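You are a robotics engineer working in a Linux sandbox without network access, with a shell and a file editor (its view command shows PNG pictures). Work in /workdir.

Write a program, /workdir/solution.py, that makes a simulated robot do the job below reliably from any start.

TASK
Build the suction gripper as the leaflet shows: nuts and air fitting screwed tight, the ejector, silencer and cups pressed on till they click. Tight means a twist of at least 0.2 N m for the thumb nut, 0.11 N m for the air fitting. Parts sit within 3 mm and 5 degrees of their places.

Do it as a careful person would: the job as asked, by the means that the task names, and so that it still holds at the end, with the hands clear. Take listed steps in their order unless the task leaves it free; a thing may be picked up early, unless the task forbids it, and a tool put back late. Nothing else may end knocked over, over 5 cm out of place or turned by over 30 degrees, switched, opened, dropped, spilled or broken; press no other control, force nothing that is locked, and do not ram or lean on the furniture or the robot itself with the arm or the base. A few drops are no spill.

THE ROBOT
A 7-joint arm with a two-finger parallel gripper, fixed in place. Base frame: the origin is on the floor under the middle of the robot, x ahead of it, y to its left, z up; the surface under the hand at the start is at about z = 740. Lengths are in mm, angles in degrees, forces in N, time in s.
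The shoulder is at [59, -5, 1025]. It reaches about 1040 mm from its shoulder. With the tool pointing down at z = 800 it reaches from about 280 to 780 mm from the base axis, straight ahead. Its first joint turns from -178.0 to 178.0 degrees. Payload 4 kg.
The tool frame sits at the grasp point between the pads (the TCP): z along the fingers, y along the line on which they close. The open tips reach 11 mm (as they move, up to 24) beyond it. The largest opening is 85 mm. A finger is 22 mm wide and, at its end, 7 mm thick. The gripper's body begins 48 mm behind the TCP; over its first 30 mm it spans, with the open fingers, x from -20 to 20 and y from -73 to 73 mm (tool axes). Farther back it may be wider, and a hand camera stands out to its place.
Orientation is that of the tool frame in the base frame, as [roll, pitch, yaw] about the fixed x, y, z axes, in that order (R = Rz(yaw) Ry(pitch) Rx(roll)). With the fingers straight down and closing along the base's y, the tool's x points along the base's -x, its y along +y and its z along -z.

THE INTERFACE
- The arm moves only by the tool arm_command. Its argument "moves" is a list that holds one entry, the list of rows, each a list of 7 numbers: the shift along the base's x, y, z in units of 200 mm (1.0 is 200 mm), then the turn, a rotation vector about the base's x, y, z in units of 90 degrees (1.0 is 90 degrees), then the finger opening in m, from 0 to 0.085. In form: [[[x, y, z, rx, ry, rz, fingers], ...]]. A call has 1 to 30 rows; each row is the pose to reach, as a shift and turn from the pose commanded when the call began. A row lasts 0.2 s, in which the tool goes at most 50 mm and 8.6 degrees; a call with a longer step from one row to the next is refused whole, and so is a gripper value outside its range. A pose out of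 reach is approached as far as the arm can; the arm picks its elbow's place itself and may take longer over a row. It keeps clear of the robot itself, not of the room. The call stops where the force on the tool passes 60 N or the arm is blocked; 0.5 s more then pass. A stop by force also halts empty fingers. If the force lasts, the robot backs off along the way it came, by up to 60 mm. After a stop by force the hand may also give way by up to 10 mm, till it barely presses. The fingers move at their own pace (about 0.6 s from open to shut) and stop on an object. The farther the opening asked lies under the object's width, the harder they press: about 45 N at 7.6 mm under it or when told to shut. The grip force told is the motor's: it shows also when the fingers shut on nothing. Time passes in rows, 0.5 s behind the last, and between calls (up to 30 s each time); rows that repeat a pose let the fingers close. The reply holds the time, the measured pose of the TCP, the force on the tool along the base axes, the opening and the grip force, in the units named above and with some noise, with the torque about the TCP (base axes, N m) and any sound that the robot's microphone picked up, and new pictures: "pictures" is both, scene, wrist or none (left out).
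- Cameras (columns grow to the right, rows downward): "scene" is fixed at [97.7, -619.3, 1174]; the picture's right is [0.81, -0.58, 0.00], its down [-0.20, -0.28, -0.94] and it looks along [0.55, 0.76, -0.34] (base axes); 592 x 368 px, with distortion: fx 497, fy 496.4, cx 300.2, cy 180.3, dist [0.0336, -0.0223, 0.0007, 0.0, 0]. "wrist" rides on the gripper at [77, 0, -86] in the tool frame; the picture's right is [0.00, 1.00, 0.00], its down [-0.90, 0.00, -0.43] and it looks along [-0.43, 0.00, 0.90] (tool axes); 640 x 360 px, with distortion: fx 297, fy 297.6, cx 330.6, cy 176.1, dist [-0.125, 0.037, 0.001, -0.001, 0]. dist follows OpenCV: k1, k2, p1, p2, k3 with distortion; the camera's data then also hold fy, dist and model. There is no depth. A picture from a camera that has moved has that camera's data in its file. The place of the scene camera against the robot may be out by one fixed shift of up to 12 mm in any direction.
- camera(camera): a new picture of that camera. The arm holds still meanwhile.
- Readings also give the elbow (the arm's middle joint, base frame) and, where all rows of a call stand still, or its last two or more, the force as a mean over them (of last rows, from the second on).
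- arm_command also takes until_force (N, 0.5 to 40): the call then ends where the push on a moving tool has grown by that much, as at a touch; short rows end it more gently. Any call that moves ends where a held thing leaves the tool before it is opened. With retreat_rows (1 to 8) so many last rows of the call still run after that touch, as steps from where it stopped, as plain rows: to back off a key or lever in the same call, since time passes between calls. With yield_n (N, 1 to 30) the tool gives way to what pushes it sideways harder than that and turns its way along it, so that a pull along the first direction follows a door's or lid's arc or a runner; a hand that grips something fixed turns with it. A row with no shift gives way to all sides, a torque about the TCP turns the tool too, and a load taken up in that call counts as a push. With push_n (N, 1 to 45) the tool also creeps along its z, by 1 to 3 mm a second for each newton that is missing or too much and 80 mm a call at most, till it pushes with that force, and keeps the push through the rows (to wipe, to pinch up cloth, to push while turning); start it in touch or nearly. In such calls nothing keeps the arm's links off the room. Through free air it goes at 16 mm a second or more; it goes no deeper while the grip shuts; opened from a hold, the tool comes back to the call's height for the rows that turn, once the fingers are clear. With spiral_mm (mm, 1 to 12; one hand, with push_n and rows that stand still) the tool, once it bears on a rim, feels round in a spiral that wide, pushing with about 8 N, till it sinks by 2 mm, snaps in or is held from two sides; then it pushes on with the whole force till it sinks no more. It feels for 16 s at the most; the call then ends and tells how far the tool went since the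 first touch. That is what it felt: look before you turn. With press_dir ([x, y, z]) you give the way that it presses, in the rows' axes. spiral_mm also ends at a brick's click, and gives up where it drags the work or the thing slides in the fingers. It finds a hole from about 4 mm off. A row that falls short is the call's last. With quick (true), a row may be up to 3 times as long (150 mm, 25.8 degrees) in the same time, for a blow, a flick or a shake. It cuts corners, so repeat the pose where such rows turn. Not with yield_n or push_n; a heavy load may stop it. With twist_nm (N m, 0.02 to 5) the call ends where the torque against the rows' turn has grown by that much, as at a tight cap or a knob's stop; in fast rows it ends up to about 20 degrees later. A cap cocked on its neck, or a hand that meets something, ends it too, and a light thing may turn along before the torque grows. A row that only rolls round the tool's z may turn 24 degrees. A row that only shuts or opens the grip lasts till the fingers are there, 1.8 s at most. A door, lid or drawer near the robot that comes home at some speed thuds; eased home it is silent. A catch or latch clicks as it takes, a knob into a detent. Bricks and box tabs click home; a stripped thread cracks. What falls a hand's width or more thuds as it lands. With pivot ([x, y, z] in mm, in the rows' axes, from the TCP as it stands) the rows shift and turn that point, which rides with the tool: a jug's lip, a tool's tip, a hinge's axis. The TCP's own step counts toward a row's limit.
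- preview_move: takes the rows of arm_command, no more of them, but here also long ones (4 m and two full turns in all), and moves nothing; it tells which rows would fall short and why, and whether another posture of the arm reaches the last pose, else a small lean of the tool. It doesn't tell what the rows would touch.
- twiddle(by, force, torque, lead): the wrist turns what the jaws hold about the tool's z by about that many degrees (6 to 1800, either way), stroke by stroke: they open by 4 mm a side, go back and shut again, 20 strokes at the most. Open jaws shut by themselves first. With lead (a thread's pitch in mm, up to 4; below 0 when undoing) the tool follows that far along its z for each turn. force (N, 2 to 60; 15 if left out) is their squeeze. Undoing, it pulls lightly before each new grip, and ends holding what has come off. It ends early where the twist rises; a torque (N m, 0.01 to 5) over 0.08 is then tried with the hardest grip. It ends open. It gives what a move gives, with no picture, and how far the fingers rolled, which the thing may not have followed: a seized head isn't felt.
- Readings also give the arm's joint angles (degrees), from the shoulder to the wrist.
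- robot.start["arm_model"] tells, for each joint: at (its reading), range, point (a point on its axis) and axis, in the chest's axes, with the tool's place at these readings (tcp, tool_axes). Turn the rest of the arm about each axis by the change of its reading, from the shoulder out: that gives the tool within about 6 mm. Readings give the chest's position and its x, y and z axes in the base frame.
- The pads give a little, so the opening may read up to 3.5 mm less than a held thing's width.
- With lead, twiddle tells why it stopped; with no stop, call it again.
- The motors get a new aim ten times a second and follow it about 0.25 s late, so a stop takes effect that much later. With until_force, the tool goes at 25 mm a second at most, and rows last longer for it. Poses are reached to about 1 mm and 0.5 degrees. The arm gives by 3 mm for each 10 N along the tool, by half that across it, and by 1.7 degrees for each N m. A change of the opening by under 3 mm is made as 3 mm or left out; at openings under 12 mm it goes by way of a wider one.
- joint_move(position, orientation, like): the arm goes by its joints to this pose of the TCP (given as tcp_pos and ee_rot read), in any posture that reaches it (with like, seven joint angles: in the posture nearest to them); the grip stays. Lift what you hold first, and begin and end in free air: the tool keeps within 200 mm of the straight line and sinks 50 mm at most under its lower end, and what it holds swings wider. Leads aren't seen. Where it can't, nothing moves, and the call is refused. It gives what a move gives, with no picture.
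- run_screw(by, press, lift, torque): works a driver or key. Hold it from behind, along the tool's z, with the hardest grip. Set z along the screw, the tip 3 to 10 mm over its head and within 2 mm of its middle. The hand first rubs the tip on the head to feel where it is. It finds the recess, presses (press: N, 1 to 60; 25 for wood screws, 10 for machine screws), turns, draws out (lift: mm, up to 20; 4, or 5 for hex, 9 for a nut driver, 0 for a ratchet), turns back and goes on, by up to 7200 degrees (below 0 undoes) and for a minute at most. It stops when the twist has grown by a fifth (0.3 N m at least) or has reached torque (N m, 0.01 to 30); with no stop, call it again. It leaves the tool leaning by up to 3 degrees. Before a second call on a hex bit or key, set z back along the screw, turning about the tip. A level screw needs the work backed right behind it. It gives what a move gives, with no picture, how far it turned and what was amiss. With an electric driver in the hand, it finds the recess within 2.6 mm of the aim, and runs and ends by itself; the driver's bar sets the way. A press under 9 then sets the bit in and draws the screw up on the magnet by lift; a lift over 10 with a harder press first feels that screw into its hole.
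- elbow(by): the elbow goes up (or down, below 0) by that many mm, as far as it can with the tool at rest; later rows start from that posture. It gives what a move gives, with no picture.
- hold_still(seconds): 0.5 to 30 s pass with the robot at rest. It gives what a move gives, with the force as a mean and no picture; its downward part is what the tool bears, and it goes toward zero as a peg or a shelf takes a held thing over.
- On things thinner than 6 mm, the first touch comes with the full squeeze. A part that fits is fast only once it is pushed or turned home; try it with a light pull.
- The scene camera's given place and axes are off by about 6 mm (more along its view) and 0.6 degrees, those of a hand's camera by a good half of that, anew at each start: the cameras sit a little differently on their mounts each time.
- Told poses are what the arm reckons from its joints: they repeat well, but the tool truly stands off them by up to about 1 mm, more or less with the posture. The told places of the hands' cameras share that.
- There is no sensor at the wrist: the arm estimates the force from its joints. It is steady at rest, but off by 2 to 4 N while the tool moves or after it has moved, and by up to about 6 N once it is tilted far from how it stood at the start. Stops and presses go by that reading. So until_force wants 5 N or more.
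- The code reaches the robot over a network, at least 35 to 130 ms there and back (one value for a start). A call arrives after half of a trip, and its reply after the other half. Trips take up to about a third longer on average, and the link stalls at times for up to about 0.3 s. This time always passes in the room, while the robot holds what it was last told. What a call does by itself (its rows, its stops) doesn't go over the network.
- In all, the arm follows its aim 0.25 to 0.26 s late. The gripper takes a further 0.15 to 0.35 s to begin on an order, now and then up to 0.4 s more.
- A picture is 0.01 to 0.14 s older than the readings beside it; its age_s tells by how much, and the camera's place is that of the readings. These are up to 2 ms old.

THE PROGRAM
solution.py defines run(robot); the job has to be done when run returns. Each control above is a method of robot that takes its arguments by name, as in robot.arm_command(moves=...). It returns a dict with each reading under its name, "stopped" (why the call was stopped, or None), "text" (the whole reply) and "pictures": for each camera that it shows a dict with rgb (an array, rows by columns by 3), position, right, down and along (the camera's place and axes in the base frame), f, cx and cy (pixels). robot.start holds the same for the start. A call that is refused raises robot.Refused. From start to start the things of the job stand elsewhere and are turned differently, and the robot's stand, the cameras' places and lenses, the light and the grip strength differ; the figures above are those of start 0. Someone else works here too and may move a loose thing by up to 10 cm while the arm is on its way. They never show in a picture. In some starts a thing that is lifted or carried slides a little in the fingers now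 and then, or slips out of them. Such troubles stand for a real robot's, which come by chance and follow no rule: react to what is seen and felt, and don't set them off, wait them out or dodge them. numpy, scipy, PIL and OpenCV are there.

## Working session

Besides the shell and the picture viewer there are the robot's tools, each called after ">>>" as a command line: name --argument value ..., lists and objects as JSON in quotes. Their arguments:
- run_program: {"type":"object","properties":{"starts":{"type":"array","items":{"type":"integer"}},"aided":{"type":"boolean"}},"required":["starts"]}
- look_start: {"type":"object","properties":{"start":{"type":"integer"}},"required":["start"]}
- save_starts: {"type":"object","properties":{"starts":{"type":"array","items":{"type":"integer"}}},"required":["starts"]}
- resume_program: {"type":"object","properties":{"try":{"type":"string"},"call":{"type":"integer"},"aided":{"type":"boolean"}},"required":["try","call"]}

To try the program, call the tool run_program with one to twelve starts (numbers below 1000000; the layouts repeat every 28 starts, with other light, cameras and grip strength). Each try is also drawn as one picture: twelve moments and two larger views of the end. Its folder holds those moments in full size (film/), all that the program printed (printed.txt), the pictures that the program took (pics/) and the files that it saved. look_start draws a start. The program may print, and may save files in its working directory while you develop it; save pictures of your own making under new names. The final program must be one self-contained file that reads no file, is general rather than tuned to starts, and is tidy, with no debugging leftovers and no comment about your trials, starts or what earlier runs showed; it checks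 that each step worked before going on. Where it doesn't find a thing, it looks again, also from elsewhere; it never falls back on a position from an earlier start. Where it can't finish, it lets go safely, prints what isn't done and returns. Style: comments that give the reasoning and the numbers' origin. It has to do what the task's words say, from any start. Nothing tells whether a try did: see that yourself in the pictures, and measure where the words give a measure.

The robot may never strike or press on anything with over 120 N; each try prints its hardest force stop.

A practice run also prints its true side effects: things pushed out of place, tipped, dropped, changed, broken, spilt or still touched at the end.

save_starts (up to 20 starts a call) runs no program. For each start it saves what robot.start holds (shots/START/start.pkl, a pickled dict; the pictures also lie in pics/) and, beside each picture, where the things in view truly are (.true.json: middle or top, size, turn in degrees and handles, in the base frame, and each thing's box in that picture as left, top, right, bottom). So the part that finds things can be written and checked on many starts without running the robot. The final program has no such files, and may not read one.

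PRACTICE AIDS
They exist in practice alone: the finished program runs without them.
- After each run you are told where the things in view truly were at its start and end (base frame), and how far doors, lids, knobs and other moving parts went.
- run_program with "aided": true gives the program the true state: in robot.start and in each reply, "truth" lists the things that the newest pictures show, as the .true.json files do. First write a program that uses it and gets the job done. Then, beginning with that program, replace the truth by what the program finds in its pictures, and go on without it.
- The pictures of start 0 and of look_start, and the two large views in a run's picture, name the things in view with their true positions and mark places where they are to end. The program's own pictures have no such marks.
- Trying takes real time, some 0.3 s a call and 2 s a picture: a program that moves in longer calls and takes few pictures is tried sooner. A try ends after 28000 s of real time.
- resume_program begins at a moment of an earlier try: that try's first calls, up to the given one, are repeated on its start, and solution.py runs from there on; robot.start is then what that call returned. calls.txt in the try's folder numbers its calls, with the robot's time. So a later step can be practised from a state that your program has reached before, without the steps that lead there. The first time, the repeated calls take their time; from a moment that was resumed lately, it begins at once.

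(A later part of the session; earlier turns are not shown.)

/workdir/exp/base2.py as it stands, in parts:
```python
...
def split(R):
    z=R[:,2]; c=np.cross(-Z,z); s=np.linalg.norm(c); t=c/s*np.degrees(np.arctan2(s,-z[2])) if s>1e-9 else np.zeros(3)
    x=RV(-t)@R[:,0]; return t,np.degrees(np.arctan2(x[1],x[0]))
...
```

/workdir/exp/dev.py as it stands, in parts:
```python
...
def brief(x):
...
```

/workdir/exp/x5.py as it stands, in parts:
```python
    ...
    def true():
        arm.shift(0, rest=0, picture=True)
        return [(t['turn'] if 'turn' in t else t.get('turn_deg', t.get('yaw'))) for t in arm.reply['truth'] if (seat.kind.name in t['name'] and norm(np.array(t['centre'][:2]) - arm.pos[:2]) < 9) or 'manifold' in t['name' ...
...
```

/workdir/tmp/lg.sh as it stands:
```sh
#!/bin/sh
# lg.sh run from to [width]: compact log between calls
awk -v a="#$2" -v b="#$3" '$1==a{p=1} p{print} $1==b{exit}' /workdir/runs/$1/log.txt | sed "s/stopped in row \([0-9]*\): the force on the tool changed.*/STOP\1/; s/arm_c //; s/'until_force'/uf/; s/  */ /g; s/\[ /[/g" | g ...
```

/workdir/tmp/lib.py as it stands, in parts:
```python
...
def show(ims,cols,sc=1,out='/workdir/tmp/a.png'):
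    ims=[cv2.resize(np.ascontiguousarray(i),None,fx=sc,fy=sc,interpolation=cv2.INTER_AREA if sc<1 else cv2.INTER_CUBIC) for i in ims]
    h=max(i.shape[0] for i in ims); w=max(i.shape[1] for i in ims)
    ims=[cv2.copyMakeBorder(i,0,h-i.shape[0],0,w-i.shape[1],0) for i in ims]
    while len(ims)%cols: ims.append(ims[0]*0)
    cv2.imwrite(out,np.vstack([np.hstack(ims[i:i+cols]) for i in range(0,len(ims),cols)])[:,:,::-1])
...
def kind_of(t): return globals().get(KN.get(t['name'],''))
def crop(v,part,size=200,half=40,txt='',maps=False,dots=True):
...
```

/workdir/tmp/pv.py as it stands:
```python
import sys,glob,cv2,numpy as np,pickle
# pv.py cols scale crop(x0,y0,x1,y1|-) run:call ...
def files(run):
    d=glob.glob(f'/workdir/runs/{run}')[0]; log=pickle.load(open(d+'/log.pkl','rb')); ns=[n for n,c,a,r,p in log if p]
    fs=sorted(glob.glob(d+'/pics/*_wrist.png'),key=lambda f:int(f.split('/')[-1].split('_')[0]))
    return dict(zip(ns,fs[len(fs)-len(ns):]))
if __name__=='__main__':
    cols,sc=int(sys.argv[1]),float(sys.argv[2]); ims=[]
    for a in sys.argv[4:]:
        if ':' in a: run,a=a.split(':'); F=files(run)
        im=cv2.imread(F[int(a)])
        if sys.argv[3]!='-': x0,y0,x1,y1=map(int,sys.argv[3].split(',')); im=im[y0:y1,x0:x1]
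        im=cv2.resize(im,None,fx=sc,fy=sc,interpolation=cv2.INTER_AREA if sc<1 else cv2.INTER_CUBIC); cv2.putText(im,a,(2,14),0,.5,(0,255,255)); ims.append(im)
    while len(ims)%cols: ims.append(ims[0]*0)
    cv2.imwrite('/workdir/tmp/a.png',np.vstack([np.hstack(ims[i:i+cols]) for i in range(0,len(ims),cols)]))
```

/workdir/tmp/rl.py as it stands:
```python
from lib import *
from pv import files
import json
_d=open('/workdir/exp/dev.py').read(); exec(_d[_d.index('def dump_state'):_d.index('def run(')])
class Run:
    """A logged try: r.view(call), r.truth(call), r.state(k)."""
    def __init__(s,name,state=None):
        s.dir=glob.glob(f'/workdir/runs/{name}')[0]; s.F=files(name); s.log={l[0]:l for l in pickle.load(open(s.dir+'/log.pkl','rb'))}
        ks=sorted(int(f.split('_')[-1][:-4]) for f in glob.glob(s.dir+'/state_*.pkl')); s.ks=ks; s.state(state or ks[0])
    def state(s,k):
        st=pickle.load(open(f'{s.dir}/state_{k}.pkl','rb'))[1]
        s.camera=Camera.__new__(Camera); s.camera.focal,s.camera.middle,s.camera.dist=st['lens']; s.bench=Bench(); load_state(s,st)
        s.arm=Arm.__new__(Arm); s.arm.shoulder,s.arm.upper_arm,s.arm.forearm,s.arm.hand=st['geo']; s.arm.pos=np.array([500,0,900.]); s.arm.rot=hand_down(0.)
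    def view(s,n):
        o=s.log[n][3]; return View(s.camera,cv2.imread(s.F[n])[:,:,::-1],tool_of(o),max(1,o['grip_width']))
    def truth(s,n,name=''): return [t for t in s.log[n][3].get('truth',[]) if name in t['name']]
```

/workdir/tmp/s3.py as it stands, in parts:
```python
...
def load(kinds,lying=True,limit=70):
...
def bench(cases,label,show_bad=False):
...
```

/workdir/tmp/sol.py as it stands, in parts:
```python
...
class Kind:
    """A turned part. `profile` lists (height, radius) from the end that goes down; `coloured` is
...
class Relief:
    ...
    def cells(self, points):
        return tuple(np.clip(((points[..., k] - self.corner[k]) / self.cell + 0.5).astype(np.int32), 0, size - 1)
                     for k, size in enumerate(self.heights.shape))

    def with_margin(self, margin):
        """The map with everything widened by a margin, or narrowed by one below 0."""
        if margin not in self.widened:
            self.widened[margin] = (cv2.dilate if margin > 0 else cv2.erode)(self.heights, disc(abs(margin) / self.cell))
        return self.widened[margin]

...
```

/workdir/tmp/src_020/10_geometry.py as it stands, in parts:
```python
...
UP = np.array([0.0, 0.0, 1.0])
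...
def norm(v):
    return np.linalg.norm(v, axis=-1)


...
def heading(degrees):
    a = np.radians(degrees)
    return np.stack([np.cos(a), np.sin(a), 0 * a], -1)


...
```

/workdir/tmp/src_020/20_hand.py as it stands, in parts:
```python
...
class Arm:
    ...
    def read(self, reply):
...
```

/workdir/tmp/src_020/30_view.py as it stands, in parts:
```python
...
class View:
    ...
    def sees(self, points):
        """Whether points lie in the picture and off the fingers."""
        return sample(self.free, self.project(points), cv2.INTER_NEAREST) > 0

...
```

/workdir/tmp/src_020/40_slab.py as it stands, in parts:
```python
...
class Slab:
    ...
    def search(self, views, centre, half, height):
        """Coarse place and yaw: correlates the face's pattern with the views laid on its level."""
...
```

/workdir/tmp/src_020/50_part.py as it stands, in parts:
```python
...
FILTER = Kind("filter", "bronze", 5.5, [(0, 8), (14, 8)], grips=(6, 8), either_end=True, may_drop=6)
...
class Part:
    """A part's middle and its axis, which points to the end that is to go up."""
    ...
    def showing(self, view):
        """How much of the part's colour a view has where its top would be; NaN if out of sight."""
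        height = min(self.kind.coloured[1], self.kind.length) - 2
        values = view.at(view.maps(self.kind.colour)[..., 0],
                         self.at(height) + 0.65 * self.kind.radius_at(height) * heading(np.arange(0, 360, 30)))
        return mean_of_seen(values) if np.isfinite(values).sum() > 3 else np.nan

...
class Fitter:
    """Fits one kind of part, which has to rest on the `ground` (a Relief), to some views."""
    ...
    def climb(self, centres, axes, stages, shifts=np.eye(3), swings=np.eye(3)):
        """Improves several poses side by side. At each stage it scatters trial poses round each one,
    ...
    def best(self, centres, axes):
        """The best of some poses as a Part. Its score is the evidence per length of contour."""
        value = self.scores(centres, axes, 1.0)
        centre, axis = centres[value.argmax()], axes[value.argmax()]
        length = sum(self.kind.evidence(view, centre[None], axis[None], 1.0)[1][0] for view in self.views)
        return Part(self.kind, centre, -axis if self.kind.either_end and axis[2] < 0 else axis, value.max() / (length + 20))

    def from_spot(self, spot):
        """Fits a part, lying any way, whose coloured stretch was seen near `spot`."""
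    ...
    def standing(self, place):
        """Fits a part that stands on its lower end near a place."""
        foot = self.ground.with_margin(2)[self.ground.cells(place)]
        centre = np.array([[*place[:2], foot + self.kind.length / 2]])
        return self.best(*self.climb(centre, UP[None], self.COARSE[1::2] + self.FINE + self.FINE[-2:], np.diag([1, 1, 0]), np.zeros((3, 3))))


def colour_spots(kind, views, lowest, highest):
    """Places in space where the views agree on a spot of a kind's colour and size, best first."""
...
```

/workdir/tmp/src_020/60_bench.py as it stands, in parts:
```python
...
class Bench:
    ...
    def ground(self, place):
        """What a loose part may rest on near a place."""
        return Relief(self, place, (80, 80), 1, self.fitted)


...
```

```bash
cd /workdir && grep -n "STEP\|Mishap" runs/020_start21/log.txt | head -30; tmp/lg.sh 020_start21 100 165 200 | grep -v "plan_grasp" | tail -90
```

```text
1:=== STEP 0 take_stock
45:=== STEP 1 fit filter (-32, 4.5)
75: [filt 0.47]=== STEP 2 fit filter (32, 4.5)
124: [filt 0.27]=== STEP 3 fit filter (-32, -47.5)
172: [filt 0.34]=== STEP 4 fit filter (32, -47.5)
219: [filt 0.44]=== STEP 5 fit stem (-32, 4.5)
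249: [stem 1.00]=== STEP 6 fit stem (32, 4.5)
278: [stem 1.00]=== STEP 7 fit stem (-32, -47.5)
306: [stem 1.00]=== STEP 8 fit stem (32, -47.5)
331: !! enter Mishap('the part does not find its seat')
332:PRINT Mishap: the part does not find its seat
333:=== STEP 9 clear_up
357:=== STEP 10 fit filter (32, -47.5)
374:  !! take Mishap('the fingers do not hold what they should')
414:  !! take Mishap('the fingers do not hold what they should')
464: [filt 0.63]=== STEP 11 fit stem (32, -47.5)
491: [stem 1.00]=== STEP 12 fit_plate
514:=== STEP 13 fit thumb nut (-78, -21.5)
548: [thum 1.00]=== STEP 14 fit thumb nut (78, -21.5)
601: [thum 1.00]=== STEP 15 fit air fitting (40, 41.5)
673: [air  1.00]=== STEP 16 fit ejector (-40, 41.5)
731: [ejec 1.00]=== STEP 17 fit silencer (-40, 41.5)
785: [sile 1.00]=== STEP 18 fit cup (-32, 4.5)
820: [cup 1.00]=== STEP 19 fit cup (32, 4.5)
855: [cup 1.00]=== STEP 20 fit cup (-32, -47.5)
889: [cup 1.00]=== STEP 21 fit cup (32, -47.5)
923: [cup 1.00]=== STEP 22 audit
 #116 t336.6 5 {uf: 9} [507.8 397.3 803.6] F [0.7 -0.1 1.4] w25.1 g0.1 
 #117 t338.2 5 {uf: 8} [508. 397.6 797.7] F [1.8 -0.4 2.6] w25.1 g0.1 
 #118 t339.4 1 [508.1 397.6 797.9] F [2. -0.3 2.8] w12.7 g38.0 
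 #119 t340.6 3 [508. 397.5 810.2] F [2.3 -0.7 0.5] w12.7 g38.0 
> hover stem (-32, 4.5)
 #120 t344.5 14 [608.8 212.2 846.3] F [-0. -0.3 0.6] w12.7 g37.4 PIC 
 slab [95. 63.1] 1 [604.3 179.9 787.9] yaw-89.92 tilt0.0 share0.74
< hover ([608.6 212.1 835.7],.)
> enter [608.6 212.1 835.7] (7,12) 6 True
 #121 t345.5 2 [608.8 212.2 846.2] F [-0.4 -0.4 0.9] w12.7 g37.9 
 #122 t350.2 21 {uf: 6} [608.4 212.5 826.4] F [0.9 0.5 1.6] w12.7 g38.0 STOP20
#123 t351.4 1 [608.4 212.5 826.4] F [0.9 0.5 1.4] w25.7 g0.0 
#124 t353.0 5 [608.3 212.3 871.5] F [1.7 -0.8 1.3] w25.7 g0.0 PIC 
 [stem 1.00]=== STEP 6 fit stem (32, 4.5)
> fetch stem 0.00
 > choose stem ()
 < choose <stem [482.1 469.5 778.9] ax[0 0 100] s0.47>
 #125 t359.9 20 [495.7 381.7 853.8] F [1.8 -1. 1.5] w85.3 g0.0 PIC 
 #126 t362.3 8 [519.3 510.2 841.1] F [0.5 0.2 1. ] w85.3 g0.1 PIC 
 #127 t364.7 8 [394.3 472.3 854.4] F [0.7 0.1 1.3] w85.3 g0.0 PIC 
 found 4s <stem [482.2 469.1 778.9] ax[0 0 100] s0.48> | gone stem
 > in_the_way <stem [482.2 469.1 778.9] ax[0 0 100] s0.48> <G0 [482.2 469.1 798.2] lean0 yaw-60 w12/25 c0.0 d0.0>
 #128 t371.7 19 [481.7 469.2 817.9] F [-0.1 -0.3 1.9] w25.7 g0.1 
 #129 t373.3 5 {uf: 9} [482.4 469.4 804.3] F [1.4 -0.4 2.4] w25.7 g0.0 
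 #130 t375.1 6 {uf: 8} [482.5 469.3 798.2] F [1.1 -0.5 2.7] w25.7 g0.0 
 #131 t376.4 1 [482.5 469.4 798.4] F [1.2 -0.6 3. ] w12.7 g37.6 
 #132 t377.6 3 [482.1 468.7 810.5] F [1. 0.9 0.4] w12.7 g38.1 
> hover stem (32, 4.5)
 #133 t382.3 18 [609. 147.7 846.5] F [1.2 -0.5 0.3] w12.7 g37.7 PIC 
 slab [95. 63.1] 1 [604.1 180. 787.9] yaw-89.97 tilt0.0 share0.64
< hover ([608.6 148. 836.2],.)
> enter [608.6 148. 836.2] (7,12) 6 True
 #134 t383.4 2 [609. 147.7 846.6] F [1.1 -0.5 0.3] w12.7 g37.7 
 #135 t387.8 21 {uf: 6} [608.8 148.1 826.7] F [0.8 -0.4 1.8] w12.7 g38.1 STOP19
#136 t389.0 1 [608.8 148.1 826.7] F [0.5 -0.4 1.7] w25.7 g0.1 
#137 t390.6 5 [608.1 148.5 872. ] F [1. -0.6 1.6] w25.7 g0.0 PIC 
 [stem 1.00]=== STEP 7 fit stem (-32, -47.5)
> fetch stem 0.00
 > choose stem ()
 < choose <stem [380.1 156.8 768.9] ax[0 0 100] s0.46>
 #138 t396.7 17 [359.5 70.4 843.6] F [0.6 -1.1 1.2] w85.3 g0.1 PIC 
 #139 t399.1 8 [429.2 180.9 830.6] F [0.6 -0.6 0.4] w85.3 g0.1 PIC 
 #140 t401.6 8 [300.3 192.5 844.6] F [0.5 -0.4 0.7] w85.3 g0.0 PIC 
 found 2s <stem [380.1 157. 768.9] ax[0 0 100] s0.58> | gone stem
 > in_the_way <stem [380.1 157. 768.9] ax[0 0 100] s0.58> <G0 [380.1 157. 788.2] lean0 yaw-75 w12/25 c0.0 d0.0>
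 #141 t408.2 18 [379.7 156.7 807.9] F [1.5 -0.2 2. ] w25.1 g0.0 
 #142 t409.8 5 {uf: 9} [379.8 156.9 794.6] F [1.1 0.2 1.9] w25.1 g0.1 
 #143 t411.7 6 {uf: 8} [379.7 157.3 788.2] F [0.8 -0.2 2. ] w25.1 g0.1 
 #144 t412.9 1 [380.8 157.6 788.4] F [0.1 -0.1 2. ] w12.7 g37.6 
 #145 t414.1 3 [380.4 157.1 800.6] F [1. 0.3 0.6] w12.7 g37.8 
> hover stem (-32, -47.5)
 #146 t417.7 13 [556.2 211.9 846.4] F [1.9 -0.3 0.8] w12.7 g38.1 PIC 
 slab [95. 63.1] 1 [604.3 180.4 787.9] yaw-90.05 tilt0.0 share0.63
< hover ([556.7 212.8 836.2],.)
> enter [556.7 212.8 836.2] (7,12) 6 True
 #147 t418.8 2 [556.9 213.2 846. ] F [1.7 -1.2 1.1] w12.7 g38.0 
 #148 t423.4 21 {uf: 6} [557.4 212.7 826.6] F [-0.1 -0.4 1.5] w12.7 g38.0 STOP20
#149 t424.6 1 [557.4 212.7 826.6] F [0.1 -0.2 1.4] w25.7 g0.1 
#150 t426.5 6 [557.2 212.9 871.7] F [0.9 -0.1 0.6] w25.7 g0.0 PIC 
 [stem 1.00]=== STEP 8 fit stem (32, -47.5)
> fetch stem 0.00
 > choose stem ()
 < choose <stem [652. 395.6 778.9] ax[0 0 100] s0.45>
 #151 t432.0 20 [643.4 307.4 854.1] F [1.1 0.4 0.6] w85.3 g0.0 PIC 
 #152 t434.4 8 [693.8 423. 844.4] F [0.5 -0.5 0.5] w85.3 g0.2 PIC 
 #153 t436.8 8 [567.8 419.5 855. ] F [1.2 -0.5 0.9] w85.3 g0.1 PIC 
 found 3s <stem [652. 396. 778.9] ax[0 0 100] s0.50> | gone stem
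 > in_the_way <stem [652. 396. 778.9] ax[0 0 100] s0.50> <G0 [652. 396. 798.2] lean0 yaw-75 w12/25 c2.8 d0.0>
 #154 t444.0 19 [652.2 395.9 817.9] F [2.3 -0.6 0.9] w24.8 g0.0 
 #155 t445.6 5 {uf: 9} [652.5 395.9 803.9] F [1.8 -0.4 1.6] w24.8 g0.1 
 #156 t447.3 5 {uf: 8} [652.2 396. 798.3] F [0.4 0.1 1.3] w24.8 g0.1 
 #157 t448.5 1 [652.3 396. 798.5] F [0.6 -0.1 1.1] w12.7 g37.7 
 #158 t449.7 3 [652.2 395.7 810.2] F [2. -0.7 -0.2] w12.7 g37.7 
> hover stem (32, -47.5)
 #159 t454.2 16 [556.8 148.4 847.7] F [1.1 0.5 3.8] w12.7 g37.4 PIC 
 slab [95. 63.1] 1 [604.4 180.2 787.9] yaw-90.03 tilt0.0 share0.66
< hover ([556.9 148.2 836.3],.)
> enter [556.9 148.2 836.3] (7,12) 6 True
 #160 t455.2 2 [556.8 148.4 847.7] F [1.1 0.3 4.2] w12.7 g37.3 
 #161 t456.8 21 {uf: 6} [556.8 148.3 847.8] F [1.1 -0.5 2.2] w12.7 g37.5 STOP5
 !! enter Mishap('the part does not find its seat')
PRINT Mishap: the part does not find its seat
=== STEP 9 clear_up
> recover
 #162 t458.2 4 [556.9 148.3 847.8] F [1. -0.7 2. ] w12.7 g37.5 
 #163 t460.0 6 [556.8 148.3 871.9] F [0.6 -0.2 0.5] w12.7 g37.4 
 > put_down 20
 < plan_put_down <G0 [502.4 416. 798.3] lean0 yaw-60 w12/36 c1.6 d0.0>
 #164 t464.2 15 [501.8 416.4 828. ] F [1.1 -0.4 1.4] w12.7 g37.7 
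 #165 t469.8 25 {uf: 6} [502.5 416.3 798.2] F [-0.6 -2.2 7.2] w12.7 g38.3 
```

```bash
cd /workdir && sed -n 172,220p runs/020_start21/log.txt | cut -c1-200 | grep -v plan_grasp; python3 - <<'E'
import sys; sys.path.insert(0,'tmp')
from pv import files
print(list(files('020_start21'))[:70])
E
```

```text
 [filt 0.34]=== STEP 4 fit filter (32, -47.5)
> fetch filter 0.00
 > choose filter ()
 < choose <filter [730.8 470.7 748.9] ax[-100   -4    5] s0.53>
 > inspect [730.8 470.7 748.9]
  #87 t258.1 arm_c 17  [729.7 361.  872.5] F [0.5 0.1 0.1] w85.3 g0.1  PIC  
  #88 t261.0 arm_c 10  [754.5 487.  847.7] F [-0.1 -1.1 -0.2] w85.3 g0.1  PIC  
  #89 t263.2 arm_c 7  [633.2 500.9 856. ] F [ 0.4 -0.7  1.1] w85.3 g0.0  PIC  
  found 5s <filter [730.6 471.1 748. ] ax[-100    0    5] s0.50> | gone filter
 > in_the_way <filter [730.6 471.1 748. ] ax[-100    0    5] s0.50> <G2 [729.4 471.1 767.9] lean27 yaw0 w16/29 c33.2 d0.5>
 > take <filter [730.6 471.1 748. ] ax[-100    0    5] s0.50> <G2 [729.4 471.1 767.9] lean27 yaw0 w16/29 c33.2 d0.5>
  #90 t268.2 arm_c 10  [729.  471.5 787.2] F [-0.5 -1.  -0.1] w29.2 g0.0    
  #91 t269.9 arm_c 5 {'until_force': 9} [729.6 471.1 773.5] F [0.4 0.  1.5] w29.2 g0.2    
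  #92 t271.5 arm_c 5 {'until_force': 8} [729.9 471.2 768. ] F [ 0.9 -0.4  1. ] w29.2 g0.0    
  #93 t272.7 arm_c 1  [729.9 471.1 768.1] F [ 0.3 -0.1  0.2] w15.1 g38.5    
  #94 t273.9 arm_c 3  [729.4 471.2 780.2] F [ 0.  -0.1 -0.5] w15.1 g38.1    
 > put_down
  < plan_put_down <G2 [574.8 396.3 778.3] lean30 yaw105 w16/28 c5.3 d0.5>
  #95 t279.7 arm_c 22  [574.5 396.5 788. ] F [1.3 0.3 1. ] w15.1 g37.7    
  #96 t282.1 arm_c 9 {'until_force': 6} [575.  396.8 778.4] F [0.9 0.  1.3] w15.1 g37.9    
  #97 t283.4 arm_c 1  [575.  396.7 778.5] F [1.1 0.  1.5] w28.1 g0.1    
  #98 t284.6 arm_c 3  [575.3 396.5 808. ] F [ 0.6 -0.1  0.8] w28.1 g0.0    
 < put_down [574.6 398.4 758.4]
 > inspect [574.6 398.4 758.4]
  #99 t287.9 arm_c 13  [576.8 304.4 851.3] F [0.6 0.3 0.8] w84.8 g0.2  PIC  
  #100 t290.4 arm_c 8  [626.6 438.1 836.3] F [1.6 0.3 1.3] w84.8 g0.1  PIC  
  #101 t292.8 arm_c 8  [485.4 422.4 851.3] F [1.  0.1 0.9] w84.8 g0.0  PIC  
  found 2s <filter [574.6 399.1 756.9] ax[  0   0 100] s0.28> <stem [508.3 397.1 778.9] ax[  0   0 100] s0.44> | gone stem filter
 > in_the_way <filter [574.6 399.1 756.9] ax[  0   0 100] s0.28> <G0 [574.6 399.1 780.1] lean0 yaw-60 w16/29 c0.0 d0.0>
 > take <filter [574.6 399.1 756.9] ax[  0   0 100] s0.28> <G0 [574.6 399.1 780.1] lean0 yaw-60 w16/29 c0.0 d0.0>
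  #102 t298.8 arm_c 16  [574.5 399.3 800.1] F [ 0.3 -0.1  1.2] w29.2 g0.2    
  #103 t300.4 arm_c 5 {'until_force': 9} [575.  399.  785.5] F [ 1.3 -0.1  1.9] w29.2 g0.1    
  #104 t302.0 arm_c 5 {'until_force': 8} [574.5 398.8 780. ] F [0.7 0.3 1.2] w29.2 g0.1    
  #105 t303.4 arm_c 1  [574.6 398.8 780.3] F [0.7 0.5 1.2] w15.1 g37.6    
  #106 t304.6 arm_c 3  [574.4 398.9 792.4] F [ 1.9 -1.3 -0.1] w15.1 g37.9    
> hover filter (32, -47.5)
 #107 t308.8 arm_c 15  [556.8 147.7 828.3] F [1.6 0.  0.8] w15.1 g38.0  PIC  
 slab [95.  63.1] 1 [604.4 180.3 787.9] yaw-89.88 tilt0.0 share0.61
< hover ([557.1 148.  818. ],.)
> enter [557.1 148.  818. ] (3.60,5) 6 False
 #108 t309.8 arm_c 2  [556.9 147.7 828.3] F [1.7 0.  0.9] w15.1 g37.8    
 #109 t313.2 arm_c 14 {'until_force': 6} [557.2 147.9 814.2] F [ 0.8 -0.5  4. ] w15.1 g38.0    
#110 t314.4 arm_c 1  [557.  148.  813.2] F [ 1.3 -0.1  2.7] w29.2 g0.1    
#111 t316.0 arm_c 5  [557.2 148.3 858.5] F [0.9 0.3 1.1] w29.2 g0.1  PIC  
 [filt 0.44]=== STEP 5 fit stem (-32, 4.5)
> fetch stem 0.00
[3, 4, 5, 6, 7, 12, 13, 14, 15, 16, 17, 18, 19, 20, 21, 22, 23, 24, 25, 26, 32, 36, 37, 38, 39, 49, 50, 51, 57, 61, 62, 63, 64, 74, 75, 76, 82, 86, 87, 88, 89, 99, 100, 101, 107, 111, 112, 113, 114, 120, 124, 125, 126, 127, 133, 137, 138, 139, 140, 146, 150, 151, 152, 153, 159, 168, 169, 170, 171, 172]
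```

```bash
cd /workdir && python3 tmp/pv.py 3 1.5 180,100,470,330 020_start21:99 100 101 107 111 159 168 169 170
```

```text
(no output)
```

View /workdir/tmp/a.png

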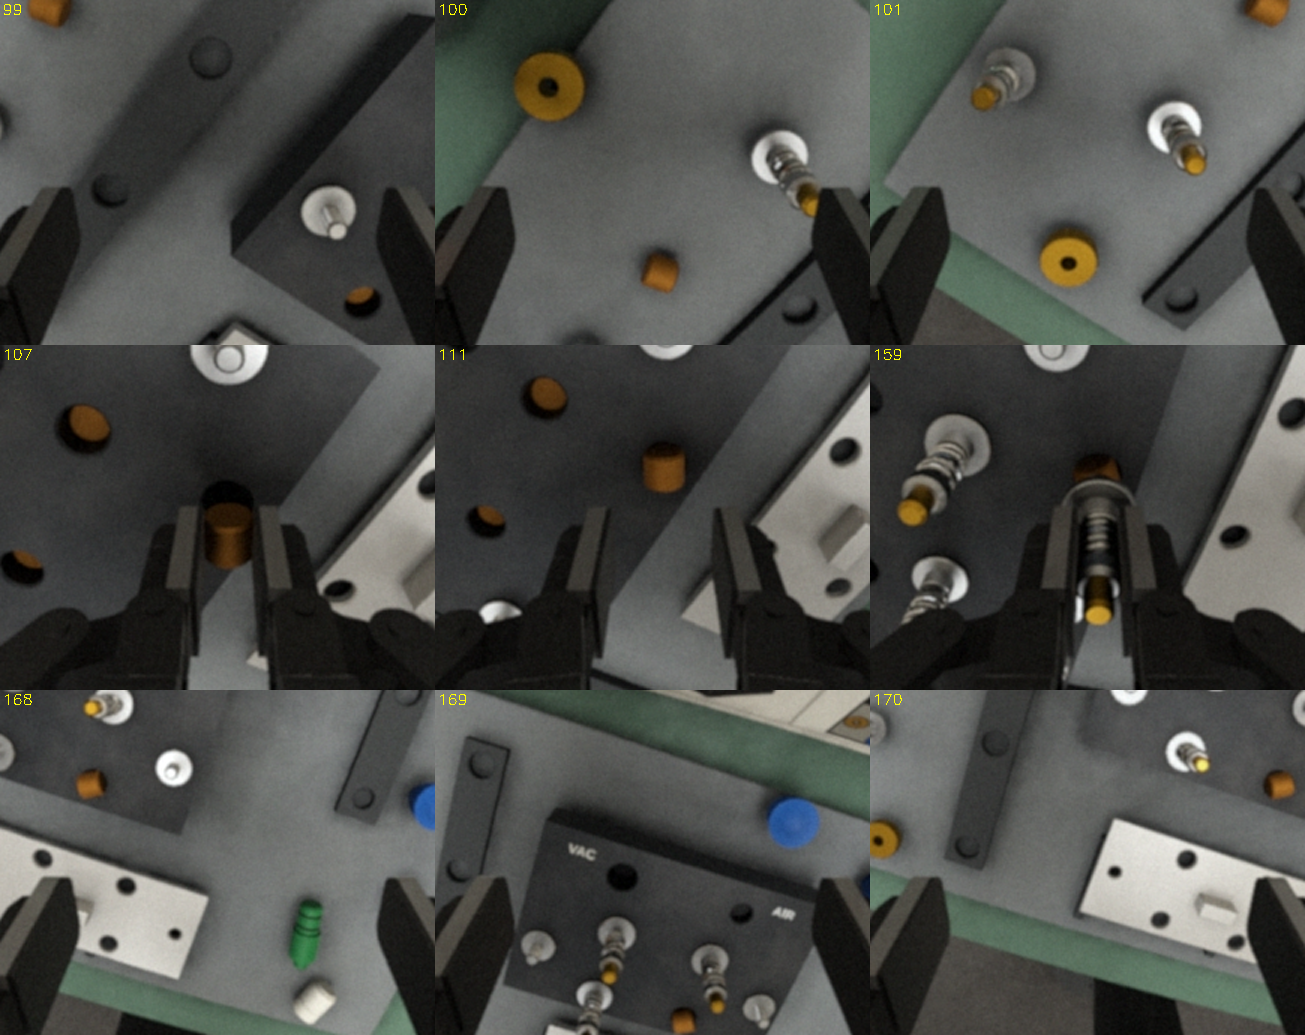

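```bash
cd /workdir/tmp && cat lib.py && cat > q2.py <<'E'
from rl import *
r=Run('020_start21',4); V=[r.view(n) for n in (99,100,101)]
b=r.bench
for spot in colour_spots(FILTER,V,b.level+2,b.level+100)[:3]:
    F=Fitter(FILTER,[v for v in V if v.sees(spot)],b.ground(spot)); print(spot,len(F.views), brief(F.from_spot(spot)))
spot=colour_spots(FILTER,V,b.level+2,b.level+100)[0]
F=Fitter(FILTER,V,b.ground(spot))
for yaw in range(0,180,15):
    p=F.best(*F.climb(np.array([[*spot[:2],758.]]),heading(yaw)[None],F.FINE)); print(yaw,brief(p))
print(brief(F.standing(spot)))
E
python3 q2.py
```

```text
import sys,glob,pickle,os,time
os.system("rm -f /workdir/tmp/a.png")
src=''.join(open(f).read() for f in sorted(glob.glob('/workdir/src/*.py')))
open('/workdir/tmp/sol.py','w').write(src)
from sol import *
np.set_printoptions(suppress=True,precision=2,linewidth=200,legacy='1.25')
def tool_of(o): return Frame(o['tcp_pos'],Rotation.from_euler('xyz',o['ee_rot'],degrees=True).as_matrix())
def load_log(path):
    log=pickle.load(open(glob.glob(f'/workdir/runs/{path}/log.pkl')[0],'rb'))
    st=log[0][1]; cam=Camera(st['pictures']['wrist'],tool_of(st)); V=[]; truth={}
    for tag,o in log:
        if 'wrist' in o.get('pictures',{}):
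            v=View(cam,o['pictures']['wrist']['rgb'],tool_of(o),max(1,o['grip_width'])); v.tag=tag; v.truth=o.get('truth') or []; V.append(v)
            for th in v.truth:
                k=[k for k in truth if k[0]==th['name'] and norm(np.array(k[1])-th['centre'])<8]
                if k: del truth[k[0]]
                truth[(th['name'],tuple(th['centre']))]=th
    return log,V,cam,list(truth.values())
def show(ims,cols,sc=1,out='/workdir/tmp/a.png'):
    ims=[cv2.resize(np.ascontiguousarray(i),None,fx=sc,fy=sc,interpolation=cv2.INTER_AREA if sc<1 else cv2.INTER_CUBIC) for i in ims]
    h=max(i.shape[0] for i in ims); w=max(i.shape[1] for i in ims)
    ims=[cv2.copyMakeBorder(i,0,h-i.shape[0],0,w-i.shape[1],0) for i in ims]
    while len(ims)%cols: ims.append(ims[0]*0)
    cv2.imwrite(out,np.vstack([np.hstack(ims[i:i+cols]) for i in range(0,len(ims),cols)])[:,:,::-1])
KN={'bronze filter':'FILTER','cup stem':'STEM','thumb nut':'NUT','air fitting':'FITTING','ejector cartridge':'EJECTOR','silencer':'SILENCER','suction cup':'CUP'}
def kind_of(t): return globals().get(KN.get(t['name'],''))
def crop(v,part,size=200,half=40,txt='',maps=False,dots=True):
    c=part.centre; p=v.project(c); s=size/2/(297/v.eye.to_local(c)[2]*half)
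    A=np.array([[s,0,size/2-p[0]*s],[0,s,size/2-p[1]*s]])
    im=cv2.warpAffine(v.rgb if not maps else np.dstack([(v.maps(part.kind.colour)[...,0]*255).astype('u1')]*3),A,(size,size),flags=cv2.INTER_CUBIC)
    k=part.kind; k.evidence(v,c[None],part.axis[None],1)
    cam=v.eye; cl=cam.to_local(c); a=part.axis@cam.axes; ac=unit(np.cross(a,cl)); F=np.stack([ac,np.cross(a,ac),a]); i=int(round(angle(a,-cl)/10))
    for q,sh in zip(v.camera.pixels(k.contours[0][i]@F+cl),k.contours[2][i]):
        if dots: cv2.circle(im,tuple(np.round((A@[*q,1])*4).astype(int)),4,[(255,0,255),(255,0,0),(0,255,255)][int(sh)],-1,cv2.LINE_AA,2)
    cv2.putText(im,txt,(2,12),0,0.42,(255,255,0)); return im
def ortho(V,g):
    best=np.full(g.shape[:2],-9.); im=np.zeros(g.shape[:2]+(3,),'u1')
    for v in V:
        px=v.project(g); w=np.where(v.sees(g),-norm(v.eye.origin-g)/1000,-9); m=w>best; im[m]=sample(v.rgb,px)[m]; best=np.maximum(best,w)
    return np.ascontiguousarray(im[::-1,::-1])
class FakeRobot:
    """Kinematics-free stand-in: replays pictures in order."""
    class Refused(Exception): pass
    def __init__(s,log): s.start=log[0][1]; s.pics=[o for t,o in log[1:] if o.get('pictures')]; s.last=s.start
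    def arm_command(s,moves,pictures='none',**k):
        rows=np.array(moves[0]); d=np.diff(np.vstack([np.zeros(7),rows]),axis=0); R=Rotation.from_rotvec(np.vstack([np.zeros(3),rows[:,3:6]*90]),degrees=True)
        assert norm(d[:,:3]).max()*200<=50 and np.degrees((R[1:]*R[:-1].inv()).magnitude()).max()<=8.6 and len(rows)<=30
        if pictures!='none': s.last=s.pics.pop(0)
        else:
            t=tool_of(s.last); s.last=dict(s.last,tcp_pos=t.origin+rows[-1,:3]*200,ee_rot=Rotation.from_matrix(R[-1].as_matrix()@t.axes).as_euler('xyz',degrees=True))
        return s.last
[574.   398.9  759.88] 3 <filter [574.59 399.09 756.88] ax[  0   0 100] s0.28>
[570.99 396.02 752.38] 3 <filter [574.24 398.31 757.13] ax[ 30 -95  10] s0.33>
[575.76 397.53 753.88] 3 <filter [574.23 398.3  757.17] ax[ 29 -95  10] s0.33>
0 <filter [574.14 398.82 758.15] ax[94 35  1] s0.30>
15 <filter [574.51 398.92 758.18] ax[-93 -36   4] s0.31>
30 <filter [574.11 398.75 758.17] ax[94 34  1] s0.30>
45 <filter [574.25 398.84 758.08] ax[-93 -36   1] s0.30>
60 <filter [574.23 399.2  757.88] ax[32 95  0] s0.16>
75 <filter [574.05 399.93 757.62] ax[-22  97   5] s0.30>
90 <filter [574.33 398.3  757.59] ax[ 29 -95   7] s0.32>
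105 <filter [574.25 398.34 757.4 ] ax[ 29 -95   8] s0.32>
120 <filter [574.28 398.35 757.33] ax[ 30 -95   8] s0.32>
135 <filter [574.31 398.34 757.44] ax[ 29 -95   8] s0.32>
150 <filter [574.42 398.83 757.97] ax[ 56 -82   3] s0.24>
165 <filter [573.76 398.85 758.42] ax[-97 -25   1] s0.28>
<filter [574.59 399.09 756.88] ax[  0   0 100] s0.28>
```

```bash
cd /workdir/tmp && cat >> q2.py <<'E'
p=F.best(*F.climb(np.array([[*spot[:2],758.]]),heading(105)[None],F.FINE)); s=F.standing(spot)
show([crop(v,q,300,22,maps=m) for q,m in((p,0),(p,1),(s,0)) for v in V],3)
for v in V:
    f=Fitter(FILTER,[v],b.ground(spot)); print(brief(f.best(*f.climb(p.centre[None],p.axis[None],F.FINE))))
for n in (99,100,101): print(r.log[n][3]['tcp_pos'], r.log[n][2]['moves'][0][-4:])
E
python3 q2.py | tail -6
```

```text
<filter [573.96 399.16 758.2 ] ax[-22  96  18] s0.34>
<filter [574.17 398.58 757.63] ax[ 36 -93   7] s0.37>
<filter [574.65 398.75 757.48] ax[ 25 -95  18] s0.31>
[576.8, 304.4, 851.3] [[0.011850550511613846, -0.4098132412800791, 0.19933603525946467, -0.21145809987575612, 0.07510472318223028, -0.6542091975429027, 0.085], [0.009103468154291932, -0.45940526522463215, 0.21423630935745736, -0.2237333237433608, 0.07514717529926755, -0.7404587999754075, 0.085], [0.009103468154291932, -0.45940526522463215, 0.21423630935745736, -0.2237333237433608, 0.07514717529926755, -0.7404587999754075, 0.085], [0.009103468154291932, -0.45940526522463215, 0.21423630935745736, -0.2237333237433608, 0.07514717529926755, -0.7404587999754075, 0.085]]
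[626.6, 438.1, 836.3] [[0.20257094737766124, 0.49780598277696586, -0.05450200339398407, -5.766042946635392e-05, 9.245495955270293e-05, 5.164316038058857e-06, 0.085], [0.2525875341295313, 0.6703348225728365, -0.07233343682670863, 0.0004327373395595113, 0.0003347741396378255, 0.00024226525467150432, 0.085], [0.2525875341295313, 0.6703348225728365, -0.07233343682670863, 0.0004327373395595113, 0.0003347741396378255, 0.00024226525467150432, 0.085], [0.2525875341295313, 0.6703348225728365, -0.07233343682670863, 0.0004327373395595113, 0.0003347741396378255, 0.00024226525467150432, 0.085]]
[485.4, 422.4, 851.3] [[-0.5354363462963079, -0.04568013515864493, 0.05481383277392922, -7.659842309645098e-05, 7.81464448200492e-05, -5.394116502109748e-06, 0.085], [-0.7105970808204531, -0.07875275905038422, 0.07415440097638452, 0.00043273733955959896, 0.0003347741396377288, 0.00024226525467149678, 0.085], [-0.7105970808204531, -0.07875275905038422, 0.07415440097638452, 0.00043273733955959896, 0.0003347741396377288, 0.00024226525467149678, 0.085], [-0.7105970808204531, -0.07875275905038422, 0.07415440097638452, 0.00043273733955959896, 0.0003347741396377288, 0.00024226525467149678, 0.085]]
```

View /workdir/tmp/a.png

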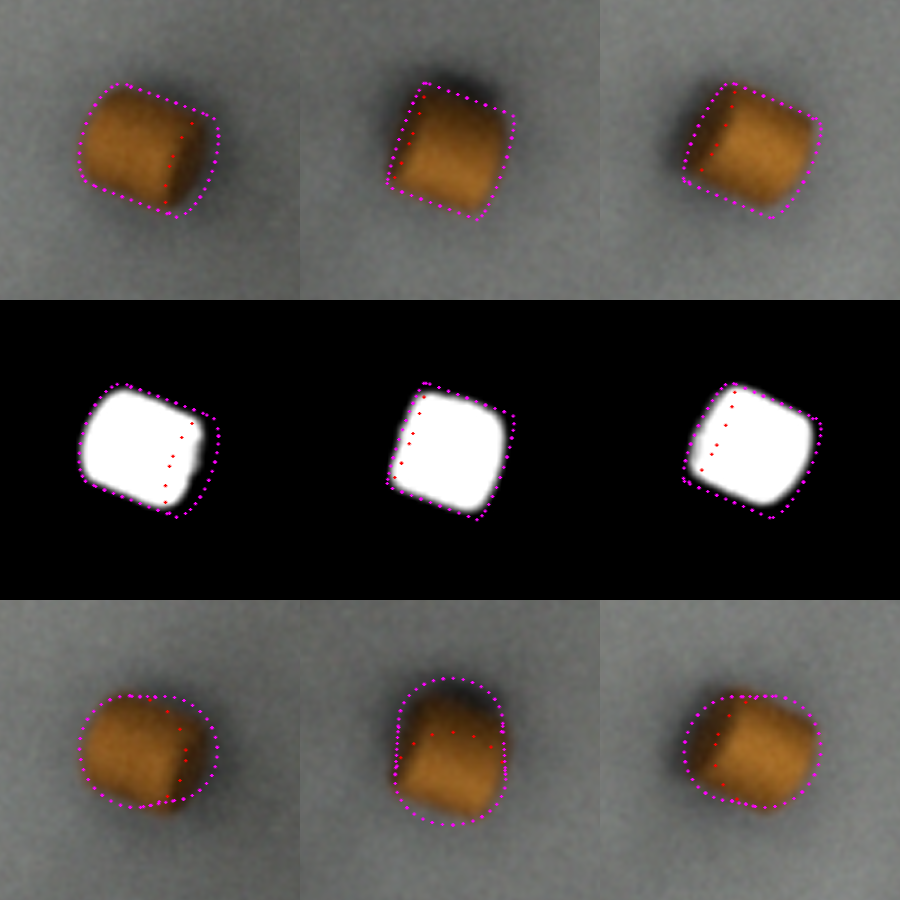

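```bash
cd /workdir && ls runs | cut -d_ -f1 | sort | uniq -c | tr '\n' ' '; python3 - <<'E'
import json,glob,collections
c=collections.Counter()
for f in glob.glob('shots/*/pics/*.true.json'):
    t=json.load(open(f)); t=t if isinstance(t,list) else t.get('things',t)
    for x in t:
        if 'filter' in x['name']: c[str({k:v for k,v in x.items() if k in('size',)})+' z%d'%x['centre'][2]]+=1
for k,v in c.most_common(12): print(v,k)
print(x)
E
grep -h "take <filter" runs/019*/log.txt runs/020*/log.txt | sed 's/.*ax\[\(.*\)\] s\([0-9.]*\)> <G\([0-9]\).*/\1 | \2 G\3/' | awk '{print $3,$5,$6}' | sort -k1,1n -k2,2n | awk '{printf "%s:%s:%s  ",$1,$2,$3}'
```

```text
      1 002       1 003       1 005       1 006       1 007       4 008       6 009       2 010       1 011       5 012       3 013       8 014      12 015       1 016       1 017       1 018      12 019      12 020 148 {'size': [16.0, 16.0, 14.0]} z757
46 {'size': [16.0, 16.0, 14.0]} z747
10 {'size': [16.0, 16.0, 14.0]} z748
4 {'size': [16.0, 16.0, 14.0]} z750
{'name': 'suction cup', 'centre': [460.0, -181.0, 765.0], 'size': [32.0, 32.0, 30.0], 'yaw': 164.0, 'tilt': 0, 'foot_top_z': [750.0, 780.0], 'box': [346, 287, 370, 317]}
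0:0.39:G1  1:0.33:G2  1:0.38:G2  1:0.45:G1  1:0.47:G2  2:0.34:G2  2:0.45:G1  2:0.46:G2  3:0.37:G2  5:0.36:G1  5:0.50:G2  7:0.42:G1  7:0.47:G2  11:0.37:G1  11:0.44:G2  12:0.44:G1  13:0.34:G1  14:0.34:G1  17:0.34:G1  96:0.30:G1  100:0.28:G0  100:0.32:G0  100:0.33:G0  100:0.33:G0  100:0.34:G0  100:0.34:G0  100:0.35:G0  100:0.35:G0  100:0.35:G0  100:0.35:G0  100:0.35:G0  100:0.36:G0  100:0.36:G0  100:0.37:G0  100:0.37:G0  100:0.37:G0  100:0.37:G0  100:0.37:G0  100:0.38:G0  100:0.38:G0  100:0.38:G0  100:0.38:G0  100:0.38:G0  100:0.39:G0  100:0.39:G0  100:0.39:G0  100:0.39:G0  100:0.39:G0  100:0.39:G0  100:0.39:G0  100:0.39:G0  100:0.39:G0  100:0.39:G1  100:0.40:G0  100:0.40:G0  100:0.40:G0  100:0.40:G0  100:0.40:G0  100:0.40:G0  100:0.40:G0  100:0.40:G0  100:0.40:G0  100:0.40:G0  100:0.40:G0  100:0.40:G1  100:0.40:G1  100:0.40:G1  100:0.41:G0  100:0.41:G0  100:0.41:G0  100:0.41:G0  100:0.41:G0  100:0.41:G0  100:0.42:G0  100:0.42:G0  100:0.42:G0  100:0.42:G0  100:0.42:G0  100:0.42:G0  100:0.42:G0  100:0.42:G0  100:0.42:G0  100:0.42:G0  100:0.42:G0  100:0.43:G0  100:0.43:G0  100:0.43:G0  100:0.43:G0  100:0.43:G0  100:0.43:G0  100:0.43:G0  100:0.43:G0  100:0.43:G0  100:0.43:G0  100:0.43:G1  100:0.43:G1  100:0.44:G0  100:0.44:G0  100:0.44:G0  100:0.44:G0  100:0.44:G0  100:0.44:G0  100:0.44:G1  100:0.44:G1  100:0.45:G0  100:0.45:G0  100:0.45:G0  100:0.45:G0  100:0.45:G0  100:0.45:G0  100:0.45:G0  100:0.45:G1  100:0.45:G1  100:0.46:G0  100:0.46:G0  100:0.46:G0  100:0.46:G0  100:0.46:G0  100:0.46:G0  100:0.46:G1  100:0.46:G1  100:0.46:G1  100:0.46:G1  100:0.47:G0  100:0.47:G0  100:0.47:G0  100:0.47:G1  100:0.47:G1  100:0.48:G0  100:0.48:G0  100:0.48:G0  100:0.48:G1  100:0.49:G0  100:0.49:G0  100:0.49:G0  100:0.49:G0  100:0.50:G0  
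```

```bash
cd /workdir/tmp && cat > mkf.py <<'E'
# dataset of close inspections with truth
from rl import *
import re
out=[]
for d in sorted(glob.glob('/workdir/runs/01[4-9]_*')):
    name=d.split('/')[-1]
    try: r=Run(name)
    except Exception as e: print(name,e); continue
    L=open(d+'/log.txt').read().split('\n'); step=0
    for i,l in enumerate(L):
        m=re.search(r'=== STEP (\d+)',l)
        if m: step=int(m.group(1))
        m=re.match(r'\s*> inspect \[(.*?)\]\s*$',l)
        if m:
            place=np.array(m.group(1).split(),float); ns=[]
            for l2 in L[i+1:i+12]:
                if 'found' in l2: break
                m2=re.match(r'\s*#(\d+).*PIC',l2)
                if m2: ns.append(int(m2.group(1)))
            if len(ns)!=3: continue
            T=[t for t in r.truth(ns[-1]) if norm(np.array(t['centre'])[:2]-place[:2])<50 and kind_of(t)]
            if T: out.append((name,max(k for k in r.ks if k<=max(step,1)),ns,place,T))
pickle.dump(out,open('insp.pkl','wb')); 
import collections
print(collections.Counter((t['name'],int(round(t['tilt']/45))*45) for o in out for t in o[4]))
E
python3 mkf.py
```

```text
Counter({('cup stem', 0): 194, ('bronze filter', 0): 150, ('thumb nut', 0): 84, ('air fitting', 90): 67, ('suction cup', 0): 57, ('silencer', 90): 47, ('ejector cartridge', 90): 39, ('air fitting', 0): 30, ('silencer', 0): 30, ('cup stem', 90): 30, ('ejector cartridge', 0): 29, ('bronze filter', 180): 12, ('bronze filter', 90): 12, ('thumb nut', 45): 8, ('cup stem', 45): 4, ('cup stem', 135): 2, ('suction cup', 90): 2, ('thumb nut', 90): 2, ('suction cup', 180): 1, ('bronze filter', 45): 1})
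```

```bash
cd /workdir/tmp && cat > evf.py <<'E'
from rl import *
import sol
D=pickle.load(open('insp.pkl','rb'))
cases=[]
for name,k,ns,place,T in D:
    for t in T:
        if t['name']=='bronze filter' and norm(np.array(t['centre'])[:2]-place[:2])<15 and t['centre'][2]<765: cases.append((name,k,ns,t))
st=[c for c in cases if abs(c[3]['tilt']-90)>60]; ly=[c for c in cases if abs(c[3]['tilt']-90)<=60]
cases=st[::3]+ly+[('020_start21',4,[99,100,101],dict(centre=[574.3,398.4,758],tilt=90))]
print(len(st),len(ly))
R={}
variants={'8x14':(8,14),'7.6x13.4':(7.6,13.2),'7.3':(7.3,12.8)}
K={n:Kind("filter", "bronze", 5.5, [(0, r), (l, r)], grips=(6, 8), either_end=True, may_drop=6) for n,(r,l) in variants.items()}
for name,k,ns,t in cases:
    r=Run(name,k); V=[r.view(n) for n in ns]; c=np.array(t['centre'],float); line=f"{name} {ns[0]} tilt{t['tilt']:.0f}"
    for n,kind in K.items():
        F=Fitter(kind,[v for v in V if v.sees(c)],r.bench.ground(c)); s=F.standing(c)
        g=r.bench.ground(c); z=g.with_margin(2)[g.cells(c)]+kind.radius
        p=F.best(*F.climb(np.array([[*c[:2],z]]*6),heading(np.arange(0,180,30)),F.FINE,swings=np.diag([1,1,0])))
        line+=f" | st {s.score:.2f} ly {p.score:.2f}"
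        R.setdefault(n,[]).append((abs(t['tilt']-90)>60,s.score,p.score,*(s.centre-c)[:2]))
    if abs(t['tilt']-90)<=60: print(line)
for n,a in R.items():
    a=np.array(a); s=a[:,0]>0
    print(n,'standing: score',a[s,1].mean().round(2),'margin',np.sort(a[s,1]-a[s,2])[:6],'mean',(a[s,1]-a[s,2]).mean().round(3),'err',np.std(a[s,3:],0),'lying margin',np.sort(a[~s,2]-a[~s,1])[:6])
E
time python3 evf.py
```

```text
153 12
014_start15 62 tilt90 | st 0.36 ly 0.47 | st 0.40 ly 0.60 | st 0.34 ly 0.57
015_start30 74 tilt45 | st 0.24 ly 0.32 | st 0.25 ly 0.29 | st 0.23 ly 0.26
015_start40 50 tilt90 | st 0.26 ly 0.44 | st 0.28 ly 0.59 | st 0.28 ly 0.59
015_start40 62 tilt90 | st 0.27 ly 0.44 | st 0.33 ly 0.62 | st 0.35 ly 0.61
015_start40 74 tilt90 | st 0.38 ly 0.43 | st 0.48 ly 0.59 | st 0.45 ly 0.59
015_start40 87 tilt90 | st 0.26 ly 0.48 | st 0.28 ly 0.54 | st 0.27 ly 0.49
015_start40 99 tilt90 | st 0.23 ly 0.38 | st 0.26 ly 0.55 | st 0.26 ly 0.56
019_start17 63 tilt90 | st 0.27 ly 0.43 | st 0.28 ly 0.53 | st 0.26 ly 0.49
019_start39 86 tilt90 | st 0.21 ly 0.32 | st 0.24 ly 0.48 | st 0.24 ly 0.51
019_start68 66 tilt90 | st 0.26 ly 0.44 | st 0.29 ly 0.59 | st 0.28 ly 0.59
019_start68 94 tilt90 | st 0.27 ly 0.47 | st 0.27 ly 0.52 | st 0.25 ly 0.47
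019_start68 106 tilt90 | st 0.35 ly 0.37 | st 0.45 ly 0.55 | st 0.43 ly 0.57
020_start21 99 tilt90 | st 0.28 ly 0.31 | st 0.37 ly 0.50 | st 0.35 ly 0.54
8x14 standing: score 0.42 margin [0.06 0.06 0.06 0.06 0.07 0.08] mean 0.114 err [0.46 0.63] lying margin [0.02 0.03 0.04 0.08 0.1  0.11]
7.6x13.4 standing: score 0.55 margin [0.04 0.07 0.12 0.12 0.13 0.13] mean 0.172 err [0.44 0.57] lying margin [0.04 0.11 0.11 0.13 0.2  0.24]
7.3 standing: score 0.53 margin [-0.03 -0.    0.06  0.08  0.1   0.11] mean 0.141 err [0.44 0.55] lying margin [0.03 0.14 0.14 0.19 0.22 0.23]
real	0m29.355s
user	0m28.761s
sys	0m0.305s
```

```bash
cd /workdir/tmp && sed -i "s/^variants=.*/variants={'7.7x13.4':(7.7,13.4),'7.6x13.6':(7.6,13.6),'7.7x13':(7.7,13.0),'7.5x13.4':(7.5,13.4)}/" evf.py && python3 evf.py | tail -4; cat > q3.py <<'E'
from rl import *
import re
res=[]
for d in sorted(glob.glob('/workdir/runs/0[12][09]_*')):
    name=d.split('/')[-1]
    if name<'019': continue
    r=Run(name); L=open(d+'/log.txt').read().split('\n'); last=None
    for i,l in enumerate(L):
        m=re.search(r'=== STEP (\d+) (.*)',l)
        if m:
            if last and l.startswith(' [filt') and 'PIC' in L[i-1]:
                n=int(re.search(r'#(\d+)',L[i-1]).group(1)); k=int(m.group(1))
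                if k in r.ks:
                    r.state(k); v=r.view(n); p=r.bench.fitted[-1]
                    res.append((round(float(Part(FILTER,p.centre+20*UP,UP).showing(v)),2),round(float(p.showing(v)),2),name,n))
            last=m.group(2) if 'fit filter' in m.group(2) else None
res.sort(); print(len(res),res[-8:], np.mean([r[0] for r in res]), sorted(r[1] for r in res)[:8])
E
python3 q3.py
```

```text
7.7x13.4 standing: score 0.54 margin [0.06 0.09 0.12 0.12 0.13 0.13] mean 0.173 err [0.44 0.58] lying margin [0.05 0.08 0.1  0.1  0.19 0.2 ]
7.6x13.6 standing: score 0.55 margin [0.07 0.09 0.14 0.14 0.14 0.15] mean 0.184 err [0.43 0.57] lying margin [0.06 0.08 0.09 0.1  0.18 0.21]
7.7x13 standing: score 0.54 margin [0.04 0.08 0.11 0.11 0.11 0.11] mean 0.163 err [0.44 0.58] lying margin [0.03 0.09 0.12 0.13 0.2  0.23]
7.5x13.4 standing: score 0.57 margin [0.04 0.07 0.14 0.15 0.15 0.15] mean 0.184 err [0.43 0.57] lying margin [0.05 0.09 0.1  0.13 0.19 0.24]
95 [(0.31, 0.67, '019_start18', 35), (0.32, 0.61, '019_start29', 98), (0.33, 0.65, '020_start22', 87), (0.33, 0.7, '019_start33', 35), (0.35, 0.65, '019_start37', 74), (0.41, 0.95, '019_start43', 92), (0.53, 0.99, '020_start71', 61), (1.0, 0.44, '020_start21', 111)] 0.2581052631578947 [0.26, 0.26, 0.27, 0.34, 0.35, 0.44, 0.44, 0.45]
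```

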